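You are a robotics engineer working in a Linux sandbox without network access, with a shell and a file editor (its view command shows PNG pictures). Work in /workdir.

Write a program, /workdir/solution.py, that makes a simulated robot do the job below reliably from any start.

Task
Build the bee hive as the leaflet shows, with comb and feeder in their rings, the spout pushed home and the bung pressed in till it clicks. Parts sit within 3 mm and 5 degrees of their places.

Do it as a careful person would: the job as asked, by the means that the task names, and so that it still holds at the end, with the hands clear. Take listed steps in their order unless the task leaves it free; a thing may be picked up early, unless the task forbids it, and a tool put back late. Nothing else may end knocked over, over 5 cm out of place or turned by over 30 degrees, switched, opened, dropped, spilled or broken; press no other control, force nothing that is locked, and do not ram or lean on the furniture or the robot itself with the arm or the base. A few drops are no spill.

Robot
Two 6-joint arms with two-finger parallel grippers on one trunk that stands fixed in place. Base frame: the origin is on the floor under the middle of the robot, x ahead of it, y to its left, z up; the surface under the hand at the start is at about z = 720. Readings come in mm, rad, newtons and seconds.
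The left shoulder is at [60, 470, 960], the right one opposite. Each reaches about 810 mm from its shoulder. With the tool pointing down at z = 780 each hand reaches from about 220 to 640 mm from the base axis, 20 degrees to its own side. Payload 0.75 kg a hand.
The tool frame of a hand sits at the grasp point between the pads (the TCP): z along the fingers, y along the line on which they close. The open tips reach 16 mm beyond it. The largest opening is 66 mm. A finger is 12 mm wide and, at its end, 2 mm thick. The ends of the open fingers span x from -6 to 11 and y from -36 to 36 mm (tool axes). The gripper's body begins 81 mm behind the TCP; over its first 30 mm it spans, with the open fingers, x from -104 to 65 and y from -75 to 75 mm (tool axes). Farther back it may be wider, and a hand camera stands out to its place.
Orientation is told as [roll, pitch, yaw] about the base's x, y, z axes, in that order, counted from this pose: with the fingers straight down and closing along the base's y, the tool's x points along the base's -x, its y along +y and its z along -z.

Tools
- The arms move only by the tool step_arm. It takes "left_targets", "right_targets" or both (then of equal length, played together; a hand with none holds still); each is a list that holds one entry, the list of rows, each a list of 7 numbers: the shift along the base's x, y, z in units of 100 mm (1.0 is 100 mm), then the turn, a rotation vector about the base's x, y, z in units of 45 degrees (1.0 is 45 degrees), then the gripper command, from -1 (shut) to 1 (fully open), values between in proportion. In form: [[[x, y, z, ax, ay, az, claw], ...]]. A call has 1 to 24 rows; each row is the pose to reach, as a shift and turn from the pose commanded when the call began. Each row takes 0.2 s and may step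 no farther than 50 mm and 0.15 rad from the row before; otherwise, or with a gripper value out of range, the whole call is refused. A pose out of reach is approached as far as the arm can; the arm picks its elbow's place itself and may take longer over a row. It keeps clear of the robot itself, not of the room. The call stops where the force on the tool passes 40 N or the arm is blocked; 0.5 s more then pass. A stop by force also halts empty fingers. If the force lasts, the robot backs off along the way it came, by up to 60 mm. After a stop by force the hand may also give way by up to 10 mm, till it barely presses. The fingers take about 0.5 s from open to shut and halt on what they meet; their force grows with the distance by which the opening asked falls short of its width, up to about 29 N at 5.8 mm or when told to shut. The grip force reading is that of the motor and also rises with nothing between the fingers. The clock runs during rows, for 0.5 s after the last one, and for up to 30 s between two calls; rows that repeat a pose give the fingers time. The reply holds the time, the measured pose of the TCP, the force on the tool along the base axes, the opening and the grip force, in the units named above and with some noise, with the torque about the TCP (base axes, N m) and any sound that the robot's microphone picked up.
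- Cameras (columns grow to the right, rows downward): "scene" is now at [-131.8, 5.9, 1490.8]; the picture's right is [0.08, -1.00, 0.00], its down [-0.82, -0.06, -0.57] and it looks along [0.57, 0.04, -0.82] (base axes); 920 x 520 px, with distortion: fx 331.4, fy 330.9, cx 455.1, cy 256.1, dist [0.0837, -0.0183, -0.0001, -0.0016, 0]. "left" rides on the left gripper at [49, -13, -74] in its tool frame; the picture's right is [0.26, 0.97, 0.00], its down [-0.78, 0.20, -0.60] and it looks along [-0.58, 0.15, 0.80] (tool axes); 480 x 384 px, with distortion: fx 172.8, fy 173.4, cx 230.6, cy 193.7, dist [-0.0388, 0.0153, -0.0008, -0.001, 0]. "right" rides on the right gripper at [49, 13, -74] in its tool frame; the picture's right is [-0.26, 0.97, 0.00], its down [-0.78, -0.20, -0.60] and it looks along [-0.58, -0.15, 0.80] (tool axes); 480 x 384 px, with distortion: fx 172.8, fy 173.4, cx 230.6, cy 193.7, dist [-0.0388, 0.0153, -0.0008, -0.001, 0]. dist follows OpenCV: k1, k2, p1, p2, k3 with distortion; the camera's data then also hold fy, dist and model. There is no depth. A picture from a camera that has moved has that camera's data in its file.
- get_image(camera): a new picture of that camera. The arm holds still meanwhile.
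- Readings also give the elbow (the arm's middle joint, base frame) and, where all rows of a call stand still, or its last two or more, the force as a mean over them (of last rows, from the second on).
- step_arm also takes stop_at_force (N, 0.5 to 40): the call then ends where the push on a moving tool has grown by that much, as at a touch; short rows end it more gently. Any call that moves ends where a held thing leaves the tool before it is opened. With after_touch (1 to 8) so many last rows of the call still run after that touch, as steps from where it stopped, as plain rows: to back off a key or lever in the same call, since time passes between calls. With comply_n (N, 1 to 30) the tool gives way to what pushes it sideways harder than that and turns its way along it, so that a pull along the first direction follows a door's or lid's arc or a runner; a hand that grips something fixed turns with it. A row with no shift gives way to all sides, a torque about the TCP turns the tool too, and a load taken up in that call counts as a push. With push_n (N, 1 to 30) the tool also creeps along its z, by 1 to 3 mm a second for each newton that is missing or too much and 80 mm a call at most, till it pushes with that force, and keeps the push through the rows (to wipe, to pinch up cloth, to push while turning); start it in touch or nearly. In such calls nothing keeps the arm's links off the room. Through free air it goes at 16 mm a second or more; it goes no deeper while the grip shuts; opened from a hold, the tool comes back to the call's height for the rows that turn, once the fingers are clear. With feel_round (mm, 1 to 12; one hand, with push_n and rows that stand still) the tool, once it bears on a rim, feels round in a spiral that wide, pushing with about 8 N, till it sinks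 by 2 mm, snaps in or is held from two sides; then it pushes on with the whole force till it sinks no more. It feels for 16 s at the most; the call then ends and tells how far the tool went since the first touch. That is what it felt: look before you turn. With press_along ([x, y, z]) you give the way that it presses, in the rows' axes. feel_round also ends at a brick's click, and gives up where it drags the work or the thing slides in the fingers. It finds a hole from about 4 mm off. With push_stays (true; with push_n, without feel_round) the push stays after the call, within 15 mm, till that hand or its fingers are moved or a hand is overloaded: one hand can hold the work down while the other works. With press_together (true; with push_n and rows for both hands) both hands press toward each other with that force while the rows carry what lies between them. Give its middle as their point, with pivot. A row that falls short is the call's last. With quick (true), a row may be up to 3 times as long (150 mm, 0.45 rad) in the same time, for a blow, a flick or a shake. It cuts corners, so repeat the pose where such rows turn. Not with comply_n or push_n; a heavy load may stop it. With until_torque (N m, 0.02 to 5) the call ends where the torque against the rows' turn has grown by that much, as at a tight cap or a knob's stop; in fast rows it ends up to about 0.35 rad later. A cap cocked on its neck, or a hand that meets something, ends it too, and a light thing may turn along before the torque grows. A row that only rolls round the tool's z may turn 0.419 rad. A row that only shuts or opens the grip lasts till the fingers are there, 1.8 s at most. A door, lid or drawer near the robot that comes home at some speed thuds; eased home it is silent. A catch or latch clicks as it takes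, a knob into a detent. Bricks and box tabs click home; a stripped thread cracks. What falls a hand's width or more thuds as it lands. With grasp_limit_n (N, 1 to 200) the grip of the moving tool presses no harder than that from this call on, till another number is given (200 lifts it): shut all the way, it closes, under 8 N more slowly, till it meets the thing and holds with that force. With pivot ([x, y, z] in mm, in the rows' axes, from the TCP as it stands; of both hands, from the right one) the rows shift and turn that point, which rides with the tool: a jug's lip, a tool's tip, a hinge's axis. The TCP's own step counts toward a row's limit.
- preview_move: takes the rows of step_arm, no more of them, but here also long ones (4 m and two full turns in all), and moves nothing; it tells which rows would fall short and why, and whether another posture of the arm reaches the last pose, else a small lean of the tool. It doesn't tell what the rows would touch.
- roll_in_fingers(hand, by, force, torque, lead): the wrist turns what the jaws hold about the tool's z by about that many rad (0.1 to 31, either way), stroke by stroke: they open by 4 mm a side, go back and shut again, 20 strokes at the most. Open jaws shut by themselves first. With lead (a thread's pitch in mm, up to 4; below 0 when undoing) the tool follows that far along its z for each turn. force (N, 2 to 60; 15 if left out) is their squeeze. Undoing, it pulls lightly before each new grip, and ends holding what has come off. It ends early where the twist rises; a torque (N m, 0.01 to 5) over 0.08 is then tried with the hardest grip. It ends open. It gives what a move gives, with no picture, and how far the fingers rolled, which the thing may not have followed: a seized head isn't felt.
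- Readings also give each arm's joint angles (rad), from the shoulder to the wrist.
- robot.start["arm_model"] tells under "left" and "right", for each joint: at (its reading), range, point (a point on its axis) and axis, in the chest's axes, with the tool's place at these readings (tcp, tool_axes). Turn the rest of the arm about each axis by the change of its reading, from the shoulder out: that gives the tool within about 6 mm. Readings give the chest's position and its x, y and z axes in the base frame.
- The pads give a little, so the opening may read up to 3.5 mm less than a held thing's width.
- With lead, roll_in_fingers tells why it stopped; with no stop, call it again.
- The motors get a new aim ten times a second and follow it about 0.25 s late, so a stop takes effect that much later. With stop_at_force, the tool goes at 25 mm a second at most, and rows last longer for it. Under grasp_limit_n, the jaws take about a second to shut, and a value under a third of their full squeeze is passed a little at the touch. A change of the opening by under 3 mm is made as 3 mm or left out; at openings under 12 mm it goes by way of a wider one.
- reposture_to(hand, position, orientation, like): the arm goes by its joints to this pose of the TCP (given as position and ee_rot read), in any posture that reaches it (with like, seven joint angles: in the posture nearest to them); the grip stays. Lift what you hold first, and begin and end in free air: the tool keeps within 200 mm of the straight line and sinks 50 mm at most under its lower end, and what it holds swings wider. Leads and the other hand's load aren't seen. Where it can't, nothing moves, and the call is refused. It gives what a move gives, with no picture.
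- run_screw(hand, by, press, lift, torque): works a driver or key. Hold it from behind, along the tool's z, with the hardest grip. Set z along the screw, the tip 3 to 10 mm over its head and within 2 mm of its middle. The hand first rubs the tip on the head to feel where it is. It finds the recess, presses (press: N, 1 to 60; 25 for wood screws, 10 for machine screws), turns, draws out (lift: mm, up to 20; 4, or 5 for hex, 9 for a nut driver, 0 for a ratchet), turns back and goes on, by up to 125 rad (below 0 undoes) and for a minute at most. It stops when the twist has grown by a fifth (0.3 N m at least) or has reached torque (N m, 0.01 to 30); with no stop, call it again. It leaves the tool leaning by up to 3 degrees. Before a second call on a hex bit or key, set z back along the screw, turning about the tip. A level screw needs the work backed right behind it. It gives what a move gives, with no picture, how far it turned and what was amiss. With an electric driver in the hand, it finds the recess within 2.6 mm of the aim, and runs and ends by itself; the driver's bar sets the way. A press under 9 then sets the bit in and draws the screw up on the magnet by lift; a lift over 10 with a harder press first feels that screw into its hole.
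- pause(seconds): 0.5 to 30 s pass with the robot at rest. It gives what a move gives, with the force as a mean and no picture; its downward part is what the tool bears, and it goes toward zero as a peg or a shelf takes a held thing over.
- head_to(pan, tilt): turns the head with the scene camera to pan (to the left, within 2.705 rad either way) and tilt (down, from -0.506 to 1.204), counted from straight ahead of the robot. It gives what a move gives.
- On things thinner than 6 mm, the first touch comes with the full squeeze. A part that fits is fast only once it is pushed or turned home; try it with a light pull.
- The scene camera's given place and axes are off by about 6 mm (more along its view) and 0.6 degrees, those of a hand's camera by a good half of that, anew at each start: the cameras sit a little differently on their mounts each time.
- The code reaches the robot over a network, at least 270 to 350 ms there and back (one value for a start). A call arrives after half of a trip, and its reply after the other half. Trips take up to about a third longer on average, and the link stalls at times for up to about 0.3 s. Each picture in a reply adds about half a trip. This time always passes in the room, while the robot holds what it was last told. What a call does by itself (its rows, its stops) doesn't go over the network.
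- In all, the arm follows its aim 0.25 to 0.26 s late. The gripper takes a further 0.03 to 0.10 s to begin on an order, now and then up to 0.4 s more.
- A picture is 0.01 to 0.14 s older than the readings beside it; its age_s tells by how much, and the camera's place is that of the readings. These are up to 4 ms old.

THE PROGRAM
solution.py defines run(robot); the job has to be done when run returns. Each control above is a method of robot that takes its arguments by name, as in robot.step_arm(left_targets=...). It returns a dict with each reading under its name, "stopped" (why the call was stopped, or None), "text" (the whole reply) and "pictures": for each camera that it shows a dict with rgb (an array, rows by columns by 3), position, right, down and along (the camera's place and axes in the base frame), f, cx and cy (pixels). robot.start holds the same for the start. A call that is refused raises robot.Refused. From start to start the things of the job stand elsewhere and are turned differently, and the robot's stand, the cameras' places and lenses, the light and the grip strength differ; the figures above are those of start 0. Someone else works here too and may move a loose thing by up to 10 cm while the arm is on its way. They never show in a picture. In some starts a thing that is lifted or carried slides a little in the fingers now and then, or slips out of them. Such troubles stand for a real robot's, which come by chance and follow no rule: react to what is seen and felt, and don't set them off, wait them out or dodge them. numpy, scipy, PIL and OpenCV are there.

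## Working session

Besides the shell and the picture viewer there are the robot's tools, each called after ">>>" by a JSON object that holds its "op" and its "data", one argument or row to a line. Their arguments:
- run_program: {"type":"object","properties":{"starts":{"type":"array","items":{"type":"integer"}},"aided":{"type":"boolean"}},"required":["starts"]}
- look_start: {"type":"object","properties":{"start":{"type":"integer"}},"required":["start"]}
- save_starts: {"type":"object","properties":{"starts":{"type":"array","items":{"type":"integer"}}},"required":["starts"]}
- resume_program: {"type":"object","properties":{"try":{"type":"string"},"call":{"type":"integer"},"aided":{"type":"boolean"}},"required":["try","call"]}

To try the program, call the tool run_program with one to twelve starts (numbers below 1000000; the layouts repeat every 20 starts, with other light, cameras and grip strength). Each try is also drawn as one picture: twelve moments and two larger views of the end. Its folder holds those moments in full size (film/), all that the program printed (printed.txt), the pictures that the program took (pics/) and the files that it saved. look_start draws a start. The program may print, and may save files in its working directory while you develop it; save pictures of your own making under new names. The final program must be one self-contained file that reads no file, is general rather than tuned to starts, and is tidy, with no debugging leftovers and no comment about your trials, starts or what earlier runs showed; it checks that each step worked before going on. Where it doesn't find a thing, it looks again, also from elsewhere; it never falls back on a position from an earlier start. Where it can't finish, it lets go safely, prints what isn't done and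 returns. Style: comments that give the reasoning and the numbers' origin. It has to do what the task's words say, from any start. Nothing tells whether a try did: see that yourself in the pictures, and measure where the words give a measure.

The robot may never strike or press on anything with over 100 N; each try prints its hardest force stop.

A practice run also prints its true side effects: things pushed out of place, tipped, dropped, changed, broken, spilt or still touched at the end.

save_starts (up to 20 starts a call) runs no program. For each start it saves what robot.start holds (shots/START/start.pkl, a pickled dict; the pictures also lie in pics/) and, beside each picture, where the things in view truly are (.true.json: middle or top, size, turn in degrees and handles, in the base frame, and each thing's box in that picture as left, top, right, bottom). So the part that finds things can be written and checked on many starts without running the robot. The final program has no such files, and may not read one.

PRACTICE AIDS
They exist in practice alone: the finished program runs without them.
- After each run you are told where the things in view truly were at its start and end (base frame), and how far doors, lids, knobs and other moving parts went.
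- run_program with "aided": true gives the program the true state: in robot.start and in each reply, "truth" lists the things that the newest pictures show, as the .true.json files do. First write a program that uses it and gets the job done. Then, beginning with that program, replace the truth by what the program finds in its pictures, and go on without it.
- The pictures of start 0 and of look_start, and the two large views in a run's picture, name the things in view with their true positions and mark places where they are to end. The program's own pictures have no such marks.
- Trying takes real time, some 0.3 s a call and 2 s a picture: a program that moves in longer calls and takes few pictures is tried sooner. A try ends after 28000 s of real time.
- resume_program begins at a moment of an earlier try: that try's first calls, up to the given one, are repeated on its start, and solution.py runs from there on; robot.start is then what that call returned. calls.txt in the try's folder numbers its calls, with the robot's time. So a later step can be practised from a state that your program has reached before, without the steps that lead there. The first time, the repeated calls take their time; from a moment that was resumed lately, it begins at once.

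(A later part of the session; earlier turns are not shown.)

View /workdir/dev/v.png

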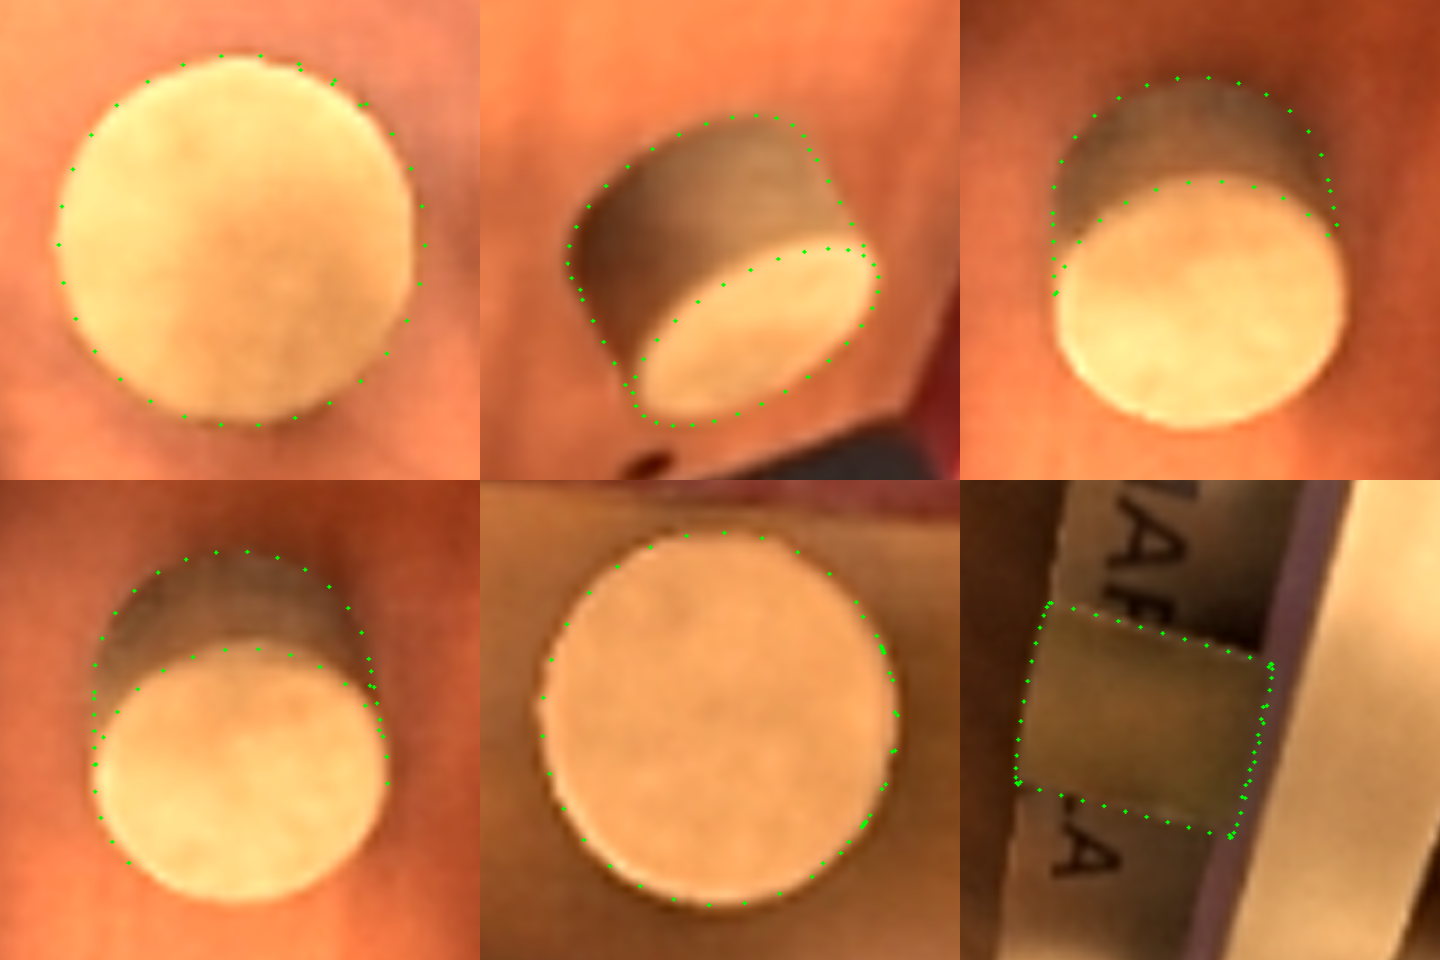

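```bash
cd /workdir/dev; python3 rp.py 021 283:second 283:lid 277:second 232:first -f
```

```text
(no output)
```

View /workdir/dev/v.png

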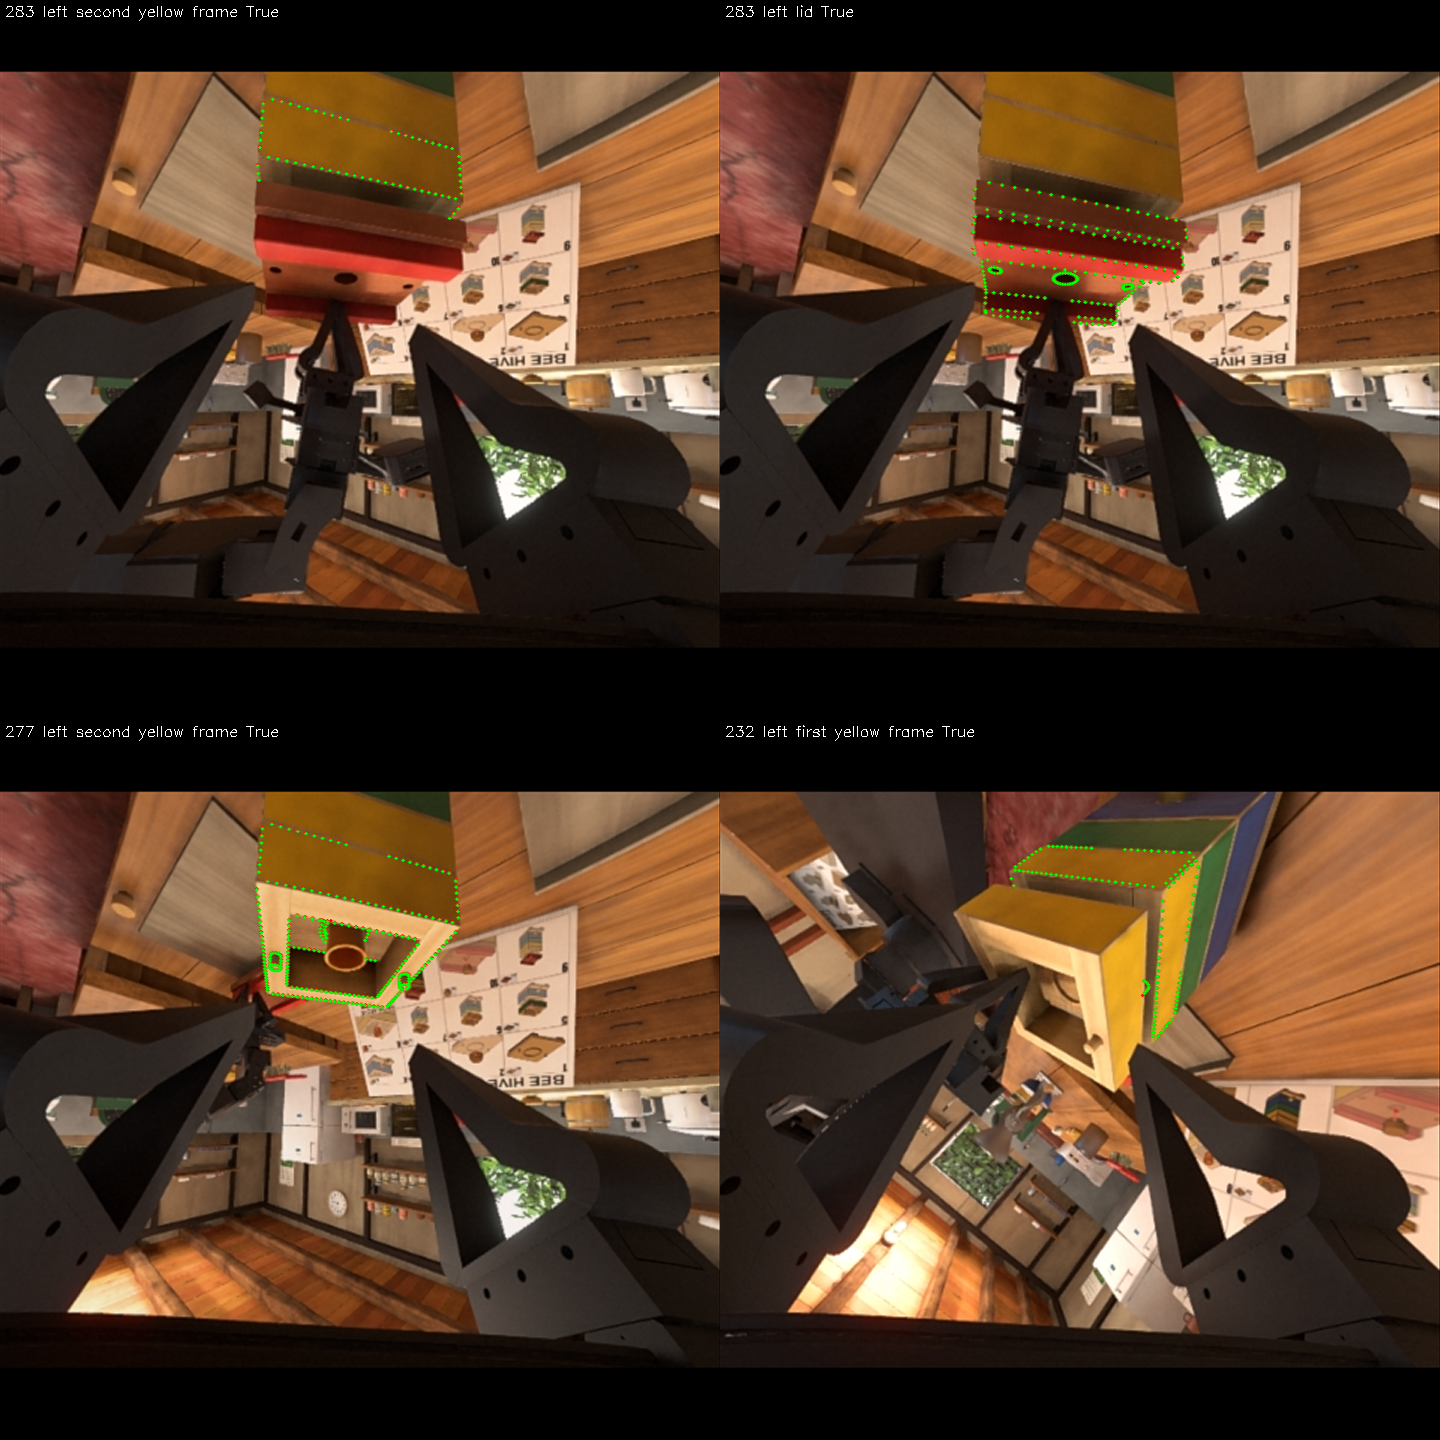

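```bash
cd /workdir/dev; cat > t.py <<'EOF'
from ed import *
sub('b_shapes.py','''    # Where a painted face shows, the paint's rim is the clearer edge.
''','''    # Where a painted face shows, the paint's rim is the clearer edge, except at
    # a corner that stands against the background.
''')
sub('b_shapes.py','''            side += [line((s * x, y, z0), (s * x, y, z1), -Y),
''','''            side += [line((s * x, y, z0), (s * x, y, z1), s * X),
                     line((s * HALF, -HALF, 0), (s * HALF, -HALF, h), -s * X),
''')
sub('e_world.py','''        bias = np.hypot(bias, 0.25)     # the shapes' own sizes are no surer
        depth = np.r_[T[:3, :3].T @ centre, 0 * Z] * bias / shape.radius
        R += spread(bias, (1 + shape.round) * bias / shape.radius / DEG) + np.outer(depth, depth)
''','''        # The shapes' own sizes are no surer than 0.25 mm, and in a partial view no errors cancel.
        bias = np.hypot(bias, 0.25) / min(1, 2 * share)
        depth = np.r_[T[:3, :3].T @ centre, 0 * Z] * bias / shape.radius
        R += np.outer(depth, depth) + spread(bias, (1 + shape.round) * bias / shape.radius / DEG,
                                             shift(*rows[:, :3].mean(0)))
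''')
sub('a_geom.py','''def spread(mm, degrees):
    """Covariance of a twist from its standard deviations."""
    return np.diag(np.r_[np.ones(3) * mm, np.ones(3) * degrees * DEG] ** 2)
''','''def spread(mm, degrees, frame=np.eye(4)):
    """Covariance of a twist from its standard deviations along and about a frame's axes."""
    root = adjoint(frame) * np.r_[np.ones(3) * mm, np.ones(3) * degrees * DEG]
    return root @ root.T
''')
sub('e_world.py','''    def update(self, measure''','''    def pinch(self, name, side, G):
        """Hangs a part on a hand that has shut on it, aiming at the grasp G.

        The flat pads centre the part and square it up. How it lies in their plane stays open.
        """
        self.attach(name, side, spread((0.5, 3, 0.5), (3, 1, 3), G @ PAD))
        fixed = [1, 3, 5]

        def measure():
            T, J = self.relative(name, side)
            return twist(inv(T) @ G)[fixed], J[fixed]

        self.update(measure, spread(0.5, (1.2, 0, 0.7))[fixed][:, fixed])

    def slip(self, name, amount):
        """Allows that a held part has slid and turned between the pads, by mm and degrees."""
        pad = inv(self.local[name]) @ PAD
        self.loosen(name, amount ** 2 * spread((1, 0.15, 1), (0.5, 1.2, 0.2), pad))

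    def update(self, measure''')
sub('d_arm.py','''FINGER_X, FULL_OPENING = 3.0, 66.0
''','''FULL_OPENING = 66.0
PAD = shift(3, 0, 8)                    # midway between the spots with which the fingers hold
''')
sub('d_arm.py',"FINGER_X","PAD[0, 3]",0)
sub('f_rig.py',"self.aim, self.trim, self.mount, self.heard = {}, {}, {}, ''","self.aim, self.trim, self.mount, self.clicked = {}, {}, {}, False")
sub('f_rig.py',"self.heard += 'click' * ('click' in reply['text'].lower())","self.clicked |= any(sound in str(reply.get('heard')) for sound in ('snap', 'click'))")
span('f_rig.py',"            self.take(self.robot.step_arm(","    def drive(",'''            self.take(self.robot.step_arm(**{f'{side}_targets': [targets]}, **options))
            self.aim[side] = chunk[-1]
            if self.reply['stopped']:
                self.aim[side] = self.world.q[side]     # as the robot does after a stop
                raise Setback(f'the {side} arm {self.reply["stopped"]}')

''')
sub('f_rig.py','''        self.command(side, commands, hold)
        if free:''','''        self.command(side, commands, hold)
        if distance_apart(forward(side, q), forward(side, self.world.q[side])) > 25:
            raise Setback(f'the {side} arm is held back')
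        if free:''')
span('g_job.py','def seat_at(z):','# How far before','''# On what and where each part belongs, in the leaflet's order. The frames are 60,
# 45, 40 and 40 high, and a honey frame's bottom is 5 thick. Every part goes in
# along its own -z.
SEATS = {
    'comb': ('floor', shift(0, 0, FLOOR_H)),
    'blue frame': ('floor', shift(0, 0, FLOOR_H)),
    'spout': ('blue frame', shift(0, SPOUT_SHANK - HALF, HOLE_Z) @ turn(X, 90) @ turn(Z, 90)),
    'green frame': ('blue frame', shift(0, 0, 60)),
    'first yellow frame': ('green frame', shift(0, 0, 45)),
    'second yellow frame': ('first yellow frame', shift(0, 0, 40)),
    'feeder': ('second yellow frame', shift(0, 0, 5)),
    'lid': ('second yellow frame', shift(0, 0, 40)),
    'bung': ('lid', shift(0, 0, LID_H - BUNG_SHANK)),
}
''')
sub('g_job.py','''with the spot 8 mm behind the fingertips at this point.''','''with its pads at this point.''')
sub('g_job.py',"@ DOWN @ shift(-FINGER_X, 0, -8)","@ DOWN @ inv(PAD)")
sub('g_job.py',"for lean in LEANS], 16.5","for lean in LEANS], 18")
sub('g_job.py',"        world.attach(name, side, spread(2, 2))\n","        world.pinch(name, side, G)\n")
sub('g_job.py','''        world.loosen(name, spread(2, 2))
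        world.track(self.picture(side), name)
''','''        world.slip(name, 2)
        world.track(self.picture(side), name)
''')
span('g_job.py','    def seat(self, name):','    def to_go','''    def seat(self, name):
        """Where the part belongs, turned as near to how it is as serves equally well."""
        base, T = SEATS[name]
        return nearest(name, self.world.pose(name), self.world.pose(base) @ T)

''')
sub('g_job.py','''        world, before = self.world, BEFORE[name]
        side, G, goal = self.make_handy(name, alike(name, world.pose('floor') @ SEATS[name]), before)
        seat, watcher = inv(world.pose('floor')) @ goal, other_side(side)
''','''        world, base, before = self.world, SEATS[name][0], BEFORE[name]
        side, G, goal = self.make_handy(name, alike(name, self.seat(name)), before)
        seat, watcher = inv(world.pose(base)) @ goal, other_side(side)
''')
sub('g_job.py','''world.pose('floor') @ seat @ shift(0, 0, before) @ G))
        world.loosen(name, spread(2, 2))
''','''world.pose(base) @ seat @ shift(0, 0, before) @ G))
        world.slip(name, 1.5)
''')
span('g_job.py','    def feel_in(self','    def start_spout(','''    def touch(self, side, name):
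        """Lowers a part 4 mm into its guide. If it stands on top, that presses but lightly."""
        self.slide(side, self.tool_at(name, GUIDE[name] + 5), 4)
        self.see(other_side(side), name)
        self.slide(side, self.tool_at(name, GUIDE[name] - 4), 2, free=False)

    def rub(self, side, name, reach):
        self.wiggle(side, self.tool_at(name, GUIDE[name] - 5), self.world.pose(name)[:3, 3], reach)

    def look_again(self, side, name):
        """Measures anew after a touch; tells whether the watching hand saw the part."""
        self.world.slip(name, 1.5)
        self.world.loosen('floor', SLID)
        return self.see(other_side(side), name)

    def draw_back(self, side, name):
        self.lift(side, GUIDE[name] + 15 - self.to_go(name)[2])
        self.see(side, name)
        self.see(other_side(side), name)

    def lower(self, side, name):
        """Puts a part that fits loosely into its ring or onto its pegs."""
        guide = GUIDE[name]
        for _ in range(5):
            self.touch(side, name)
            for reach in (3, 5):
                if self.to_go(name)[2] > guide - 2.3:
                    self.rub(side, name, reach)
            if self.to_go(name)[2] < guide - 2.3:
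                self.slide(side, self.tool_at(name, -1), 3, free=False)
            if self.look_again(side, name) and self.to_go(name)[2] < max(0.6 * guide, 2.5):
                return
            self.draw_back(side, name)
        raise Setback(f'the {name} does not go into its place')

''')
span('g_job.py','    def start_bung(self','    def look_over(','''    def sink_bung(self, side):
        """Presses ever harder while the bung sinks; tells whether it is in the hole."""
        for force in (12, 18, 23, 27):
            before, clicked = self.to_go('bung')[2], self.clicked
            self.press(side, -force * Z)
            if not self.clicked and self.to_go('bung')[2] > max(before - 1, BUNG_SHANK - 4):
                return False
            # The click comes 2 mm before the end. At a reading of 40 N the robot would stop.
            if clicked or self.reply[f'{side}_wrist_force'][2] > 33:
                break
        self.press(side, 0 * Z)
        return self.clicked or self.to_go('bung')[2] < BUNG_SHANK - 4

    def press_bung(self, side):
        for _ in range(4):
            self.touch(side, 'bung')
            for reach in (0, 3, 5):
                if reach:
                    self.rub(side, 'bung', reach)
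                if self.sink_bung(side):
                    return
            self.look_again(side, 'bung')
            self.draw_back(side, 'bung')
        raise Setback('the bung does not find its hole')

    def stack(self, name):
        side = self.fetch(name)
        if name == 'spout':
            self.start_spout(side)
        elif name == 'bung':
            self.press_bung(side)
        else:
            self.lower(side, name)
        self.let_go(side, name, SEATS[name][0], BEFORE[name] + 5)
        self.look_over(name, (side, other_side(side)))

''')
sub('g_job.py',"max(miss('spout', world.local['spout'], SEATS['spout'])[0][2], 0)","max(self.to_go('spout')[2], 0)")
sub('g_job.py',"world.put('spout', 'floor', SEATS['spout'] @ shift","world.put('spout', 'blue frame', SEATS['spout'][1] @ shift")
i=open('/workdir/src/g_job.py').read()
span('g_job.py','    def press_bung(self):','    # -- the whole','''    def confirm(self, name):
        """Takes in that a part sits in its seat, if what was seen allows it."""
        world, (base, seat) = self.world, SEATS[name]
        seat = nearest(name, world.local[name], seat)
        offset, degrees = miss(name, world.local[name], seat)

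        def measure():
            T, J = world.relative(base, name)
            return twist(inv(T) @ seat), J

        if abs(offset[2]) > 2.5 or norm(offset[:2]) > 4 or degrees > 4.5:
            if name not in ('spout', 'bung') or offset[2] > GUIDE[name] + 2 or norm(offset[:2]) > 6:
                world.attach(name, None, spread(1, 1))
            raise Setback(f'the {name} is {norm(offset):.1f} mm and {degrees:.0f} degrees off')
        play = 1.2 if name in ('comb', 'feeder') else 0.5
        world.update(measure, spread((play, play, 0.2), (0.2, 0.2, 90 if SHAPES[name].round else 0.5)))
        self.built.append(name)

    def place(self, name):
        if self.world.parent.get(name) not in SHAPES:
            self.make_sure_of(name)
            if name == 'spout':
                self.draw_spout()
            self.clicked = False
            self.stack(name)
        if name == 'spout':
            self.push_spout()
        self.confirm(name)

''')
sub('g_job.py',"self.world.attach(name, parent, spread(1, 1))","self.world.attach(name, parent, spread(1.5, 2))")
sub('dev/mock.py',"r=dict(stopped=None,text='click',t=s.t)","r=dict(stopped=None,text='',heard='snap',t=s.t)")
sub('dev/mock.py',"    job.reach=reach;","    job.start_spout=lambda side:job.slide(side,job.tool_at('spout',14))\n    job.press_bung=lambda side:job.slide(side,job.tool_at('bung',0))\n    job.reach=reach;")
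sub('dev/mock.py',"job.world.put(nm,'floor',SEATS[nm],spread(1,1))","job.world.put(nm,*SEATS[nm],spread(1,1))")
EOF
python3 t.py; cat > h2.py <<'EOF'
from lib import *
R=Run(sys.argv[1]); a,b=int(sys.argv[2]),int(sys.argv[3]); last={}
up=World.update
def upd(self,m,Rr,gate=np.inf):
    r,H=m(); last.update(chi=r@np.linalg.solve(H@self.P@H.T+Rr,r),r=r); return up(self,m,Rr,gate)
World.update=upd
pics={}
for e in R.tracks:
    if a<=e['n']<=b and e['cam']!='scene':
        if e['n'] not in pics: pics={e['n']:R.pic(e['n'])}
        w=R.world(e); last.clear(); ok=w.track(pics[e['n']],e['name']); print(e['n'],e['cam'],e['name'],ok,'%.0f'%last.get('chi',-1),last.get('r',np.zeros(6))[:3].round(1),(last.get('r',np.zeros(6))[3:]/DEG).round(1))
EOF
python3 h2.py 021 276 292; bash mock.sh
```

```text
277 left second yellow frame True 1 [0.3 0.2 0.6] [ 0.4 -0.2 -0.2]
277 left first yellow frame True 3 [-1.4  0.7 -1.4] [ 1.5  0.8 -0.4]
280 right lid True 0 [-0.5  0.7 -0.2] [-1.7  0.  -0.1]
281 left second yellow frame True 5 [-0.5  1.   0.4] [1.1 0.2 0.1]
281 left first yellow frame True 3 [-1.2  0.4 -1.9] [ 1.5  1.1 -0.8]
281 left lid True 18 [ 0.2  0.3 -0.7] [ 1.9 -0.1 -0.1]
283 left second yellow frame True 9 [ 0.2 -0.8  0.7] [-1.3 -0.3 -0.6]
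283 left first yellow frame True 2 [-1.1  0.7 -1.1] [ 1.3  0.6 -0.5]
283 left lid True 7 [-0.4  0.4 -0.4] [ 0.9 -0.2 -0.2]
287 left second yellow frame True 10 [ 0.4 -0.1 -0.2] [-1.8 -0.3 -0.6]
287 left first yellow frame True 3 [-1.9  1.4 -0.7] [ 1.3  0.6 -0.4]
287 left lid True 0 [-0.1  0.7 -0.1] [ 0.7 -0.  -0.1]
290 right lid True 5 [ 0.9  0.4 -1.3] [-2.1  0.5 -0.3]
291 left second yellow frame True 7 [-0.4 -0.5 -0.1] [-1.4 -0.5 -0.6]
291 left first yellow frame True 2 [-1.7  1.2 -0.9] [ 1.3  0.9 -0.6]
291 left lid True 9 [ 0.2  0.2 -0.6] [ 1.  -1.1  0.2]
0 cpu 18 sim 503 calls 181 pics 98 fee:r10 flo:l10 com:l0 blu:l10 spo:l0 spo:l10 blu:l10 gre:l0 yel:r30 yel:r30 fee:r30 lid:r30 bun:r30
1 cpu 13 sim 371 calls 136 pics 74 bun:r0 flo:r20 com:l20 blu:l0 spo:l0 spo:l10 blu:l10 gre:l20 yel:r10 yel:r0 FAIL 9 no way to grasp the feeder
2 cpu 17 sim 459 calls 167 pics 96 flo:r10 com:l20 blu:l0 spo:l0 spo:l10 blu:l10 gre:l20 yel:r10 yel:r0 fee:r30 lid:r10 bun:r20
3 cpu 21 sim 492 calls 177 pics 98 bun:r0 flo:r20 com:l10 blu:l10 spo:l0 spo:l10 blu:l10 gre:l20 yel:r10 yel:r0 fee:r10 lid:r20 bun:r20
4 cpu 24 sim 489 calls 184 pics 100 fee:r0 bun:r10 flo:r0 com:l20 blu:l0 spo:l0 spo:l10 blu:l10 gre:l20 yel:r0 yel:r10 fee:r0 lid:r0 bun:r0
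5 cpu 19 sim 470 calls 168 pics 96 flo:l10 com:l10 blu:l0 spo:l0 spo:l10 blu:l10 gre:l0 yel:r20 yel:r20 fee:r30 lid:r30 bun:r30
6 cpu 22 sim 484 calls 178 pics 98 bun:r0 flo:r20 com:l20 blu:l0 spo:l0 spo:l10 blu:l10 gre:l20 yel:r10 yel:r0 fee:r10 lid:r10 bun:r10
7 cpu 20 sim 487 calls 174 pics 98 flo:r20 flo:r10 com:l20 blu:l20 spo:l0 spo:l10 blu:l0 gre:l20 yel:r10 yel:r0 fee:r10 lid:r10 bun:r20
8 cpu 9 sim 234 calls 83 pics 44 bun:r0 flo:r10 com:l30 blu:l30 spo:l0 spo:l10 FAIL 5 no way to grasp the blue frame
9 cpu 16 sim 505 calls 185 pics 100 fee:r0 flo:r40 flo:r10 com:l20 blu:l0 spo:l0 spo:l10 blu:l10 gre:l20 yel:r0 yel:r10 fee:r20 lid:r20 bun:r20
10 cpu 20 sim 510 calls 186 pics 100 fee:r0 flo:r20 flo:r10 com:l20 blu:l0 spo:l0 spo:l10 blu:l10 gre:l0 yel:r10 yel:r10 fee:r10 lid:r10 bun:r20
/workdir/dev/mock.py:48: RuntimeWarning: invalid value encountered in arccos
  bot.width=46 if name=='blue frame' and job.world.parent[name] else 0 if job.world.parent[name] else grasps(name)[1]; out.append('%s:%s%d'%(name[:3] if 'yel' not in name else 'yel',side[0],np.degrees(np.arccos(-(job.world.pose(name)@G)[2,2])).round())); return Job.reach(job,side,name,G,*a,**k)
11 cpu 4 sim 112 calls 37 pics 18 fee:r0 flo:r30 FAIL 2 l last):
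  File "/workdir/dev/mock.py", line 56, in go
    try: job.overview(); step()
                         ~~~~^^
  File "/workdir/dev/built.py", line 1677, in lay_floor
    T = self.reach(side, 'floor', G, FULL_OPENING, near=10, tolerance=0.8)
  File "/workdir/dev/mock.py", line 48, in reach
    bot.width=46 if name=='blue frame' and job.world.parent[name] else 0 if job.world.parent[name] else grasps(name)[1]; out.append('%s:%s%d'%(name[:3] if 'yel' not in name else 'yel',side[0],np.degrees(np.arccos(-(job.world.pose(name)@G)[2,2])).round())); return Job.reach(job,side,name,G,*a,**k)
                                                                                                                                    ~~~~~~~~~^~~~~~~~~~~~~~~~~~~~~~~~~~~~~~~~~~~~~~~~~~~~~~~~~~~~~~~~~~~~~~~~~~~~~~~~~~~~~~~~~~~~~~~~~~~~~~~~~~~~~~~~~~~~~~~~~
ValueError: cannot convert float NaN to integer

12 cpu 9 sim 238 calls 85 pics 44 fee:r0 flo:r30 com:l30 blu:l30 spo:l0 spo:l10 FAIL 5 no way to grasp the blue frame
13 cpu 5 sim 162 calls 53 pics 28 bun:r10 flo:r0 com:l40 FAIL 4 no way to grasp the blue frame
14 cpu 16 sim 518 calls 186 pics 100 fee:l0 bun:r20 flo:l20 com:l10 blu:l0 spo:l0 spo:l10 blu:l10 gre:l20 yel:r30 yel:r30 fee:l20 lid:r30 bun:r40
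15 cpu 21 sim 489 calls 176 pics 98 bun:r0 flo:r10 com:l20 blu:l20 spo:l0 spo:l10 blu:l0 gre:l20 yel:r10 yel:r10 fee:r10 lid:r10 bun:r20
16 cpu 19 sim 480 calls 169 pics 92 flo:l20 com:l0 blu:l0 spo:l0 spo:l10 blu:l10 gre:l0 yel:r30 yel:r30 fee:r30 lid:r50 bun:l30 FAIL 11 no clear way for the left arm
17 cpu 23 sim 481 calls 175 pics 98 bun:r0 flo:r10 com:l30 blu:l30 spo:l0 spo:l10 blu:l0 gre:l30 yel:r0 yel:r10 fee:r30 lid:r0 bun:r0
18 cpu 5 sim 134 calls 43 pics 26 flo:r0 com:l40 FAIL 4 no way to grasp the blue frame
19 cpu 23 sim 539 calls 198 pics 102 fee:r0 bun:r30 flo:r30 flo:r10 com:l20 blu:l0 spo:l0 spo:l10 blu:l10 gre:l20 yel:r10 yel:r10 fee:r10 lid:r10 bun:r20
```

```bash
cd /workdir/dev; sed -i 's/np.arccos(-(job.world.pose(name)@G)\[2,2\])/np.arccos(min(1,-(job.world.pose(name)@G)[2,2]))/' mock.py; for s in 13 18 8 12 1; do python3 m4.py $s 2>&1 | grep -v "^ " | cut -c1-160 | head -14; echo; done
```

```text
blue frame [341.  245.  727.5] -70.0 [(array([ 359., -155.,  747.]), -154)]
left 23 [54. -3. 50.] [ 0.    0.64 -0.77] 0.4 room 20.2 [('0.1', '15.2')]
left 78 [-54.  -3.  50.] [ 0.    0.64 -0.77] 0.6 room -1.1 [('0.1', '17.7')]
blue frame [341.  245.  727.5] -70.0 [(array([ 359., -155.,  747.]), -154)]
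left 23 [54. -3. 50.] [ 0.    0.64 -0.77] 0.4 room 20.2 [('0.1', '15.2')]
left 78 [-54.  -3.  50.] [ 0.    0.64 -0.77] 0.6 room -1.1 [('0.1', '17.7')]
blue frame [341.  245.  727.5] -70.0 [(array([ 359., -155.,  747.]), -154)]
left 23 [54. -3. 50.] [ 0.    0.64 -0.77] 0.4 room 20.2 [('0.1', '15.2')]
left 78 [-54.  -3.  50.] [ 0.    0.64 -0.77] 0.6 room -1.1 [('0.1', '17.7')]
blue frame [341.  245.  727.5] -70.0 [(array([ 359., -155.,  747.]), -154)]
left 23 [54. -3. 50.] [ 0.    0.64 -0.77] 0.4 room 20.2 [('0.1', '15.2')]
left 78 [-54.  -3.  50.] [ 0.    0.64 -0.77] 0.6 room -1.1 [('0.1', '17.7')]
13 cpu 6 sim 162 calls 53 pics 28 bun:r10 flo:r0 com:l40 FAIL 4 no way to grasp the blue frame

blue frame [408.  266.  727.5] 56.0 [(array([ 355., -159.,  747.]), -155)]
blue frame [408.  266.  727.5] 56.0 [(array([ 355., -159.,  747.]), -155)]
blue frame [408.  266.  727.5] 56.0 [(array([ 355., -159.,  747.]), -155)]
blue frame [408.  266.  727.5] 56.0 [(array([ 355., -159.,  747.]), -155)]
18 cpu 5 sim 134 calls 43 pics 26 flo:r0 com:l40 FAIL 4 no way to grasp the blue frame

blue frame [ 413.51 -102.02  746.59] -148.3333499973495 []
right 4 [  2. -75.  31.] [ 0.17  0.   -0.98] 0.6 room -45.3 []
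right 5 [  3. -75.  31.] [ 0.  0. -1.] 0.3 room -42.7 []
right 6 [  4. -75.  30.] [-0.17  0.   -0.98] 0.3 room -46.1 []
right 7 [  6. -75.  29.] [-0.34  0.   -0.94] 0.3 room -28.2 []
right 8 [  7. -75.  28.] [-0.5   0.   -0.87] 0.5 room -17.9 []
right 9 [  7. -75.  27.] [-0.64  0.   -0.77] 0.7 room -18.1 []
right 10 [  8. -75.  26.] [-0.77  0.   -0.64] 0.8 room -13.9 []
right 11 [  4. -75.  30.] [-0.77  0.   -0.64] 1.0 room -17.0 []
right 12 [  3. -75.  31.] [-0.64  0.   -0.77] 0.7 room -37.1 []
right 13 [  1. -75.  31.] [-0.5   0.   -0.87] 0.3 room -40.0 []
right 14 [ -0. -75.  32.] [-0.34  0.   -0.94] 0.0 room -29.1 []
right 15 [ -2. -75.  31.] [-0.17  0.   -0.98] 0.0 room -45.3 []
right 16 [ -3. -75.  31.] [-0.  0. -1.] 0.0 room -42.7 []

blue frame [ 420.07 -104.31  746.58] -147.9540821006532 []
right 4 [  2. -75.  31.] [ 0.17  0.   -0.98] 0.6 room -45.3 []
right 5 [  3. -75.  31.] [ 0.  0. -1.] 0.3 room -42.7 []
right 6 [  4. -75.  30.] [-0.17  0.   -0.98] 0.3 room -46.1 []
right 7 [  6. -75.  29.] [-0.34  0.   -0.94] 0.3 room -28.2 []
right 8 [  7. -75.  28.] [-0.5   0.   -0.87] 0.5 room -17.8 []
right 9 [  7. -75.  27.] [-0.64  0.   -0.77] 0.7 room -18.1 []
right 10 [  8. -75.  26.] [-0.77  0.   -0.64] 0.8 room -13.9 []
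right 11 [  4. -75.  30.] [-0.77  0.   -0.64] 1.1 room -17.0 []
right 12 [  3. -75.  31.] [-0.64  0.   -0.77] 0.7 room -37.1 []
right 13 [  1. -75.  31.] [-0.5   0.   -0.87] 0.3 room -40.0 []
right 14 [ -0. -75.  32.] [-0.34  0.   -0.94] 0.0 room -29.2 []
right 15 [ -2. -75.  31.] [-0.17  0.   -0.98] 0.0 room -45.3 []
right 16 [ -3. -75.  31.] [-0.  0. -1.] 0.0 room -42.7 []

feeder [648. -96. 720.] 117.0 [(array([398., -47., 896.]), 117), (array([398., -47., 896.]), 137)]
feeder [648. -96. 720.] 117.0 [(array([398., -47., 896.]), 117), (array([398., -47., 896.]), 137)]
feeder [648. -96. 720.] 117.0 [(array([398., -47., 896.]), 117), (array([398., -47., 896.]), 137)]
feeder [648. -96. 720.] 117.0 [(array([398., -47., 896.]), 117), (array([398., -47., 896.]), 137)]
1 cpu 13 sim 371 calls 136 pics 74 bun:r0 flo:r20 com:l20 blu:l0 spo:l0 spo:l10 blu:l10 gre:l20 yel:r10 yel:r0 FAIL 9 no way to grasp the feeder
```

```bash
cd /workdir/dev; cat > h3.py <<'EOF'
from lib import *
for name in ('blue frame','green frame','first yellow frame','lid'):
    ch,w=grasps(name); it=Solids([(np.eye(4),SHAPES[name].solids)]); pts,ex=hand_points(w+20)
    out=[]
    for G in ch[:44]:
        d=it.distance(apply(G,pts))-ex; out.append('%d'%d.min())
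    print(name); [print('  ',out[i:i+11]) for i in range(0,44,11)]
G=grasps('blue frame')[0][23]; it=Solids([(np.eye(4),SHAPES['blue frame'].solids)]); d=it.distance(apply(G,pts))-ex; print(pts[d.argmin()],apply(G,pts)[d.argmin()],d.min())
EOF
python3 h3.py
```

```text
blue frame
   ['-3', '-1', '6', '10', '10', '10', '10', '10', '6', '-1', '-3']
   ['-3', '-1', '6', '10', '10', '10', '10', '10', '6', '-1', '-3']
   ['-3', '-1', '6', '10', '10', '10', '10', '10', '6', '-1', '-3']
   ['-3', '-1', '6', '10', '10', '10', '10', '10', '6', '-1', '-3']
green frame
   ['-3', '-1', '6', '10', '10', '10', '10', '10', '6', '-1', '-3']
   ['-3', '-1', '6', '10', '10', '10', '10', '10', '6', '-1', '-3']
   ['-3', '-1', '6', '10', '10', '10', '10', '10', '6', '-1', '-3']
   ['-3', '-1', '6', '10', '10', '10', '10', '10', '6', '-1', '-3']
first yellow frame
   ['-3', '-1', '6', '7', '7', '8', '7', '7', '6', '-1', '-3']
   ['-3', '-1', '6', '7', '7', '8', '7', '7', '6', '-1', '-3']
   ['-3', '-1', '6', '7', '7', '8', '7', '7', '6', '-1', '-3']
   ['-3', '-1', '6', '7', '7', '8', '7', '7', '6', '-1', '-3']
lid
   ['1', '1', '0', '1', '1', '2', '1', '1', '0', '1', '1']
   ['1', '1', '0', '1', '1', '2', '1', '1', '0', '1', '1']
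   ['1', '1', '0', '1', '1', '2', '1', '1', '0', '1', '1']
   ['1', '1', '0', '1', '1', '2', '1', '1', '0', '1', '1']
[ 27.28  19.   -34.  ] [ 34.5  -45.6   58.17] -1.0966386857634376
```

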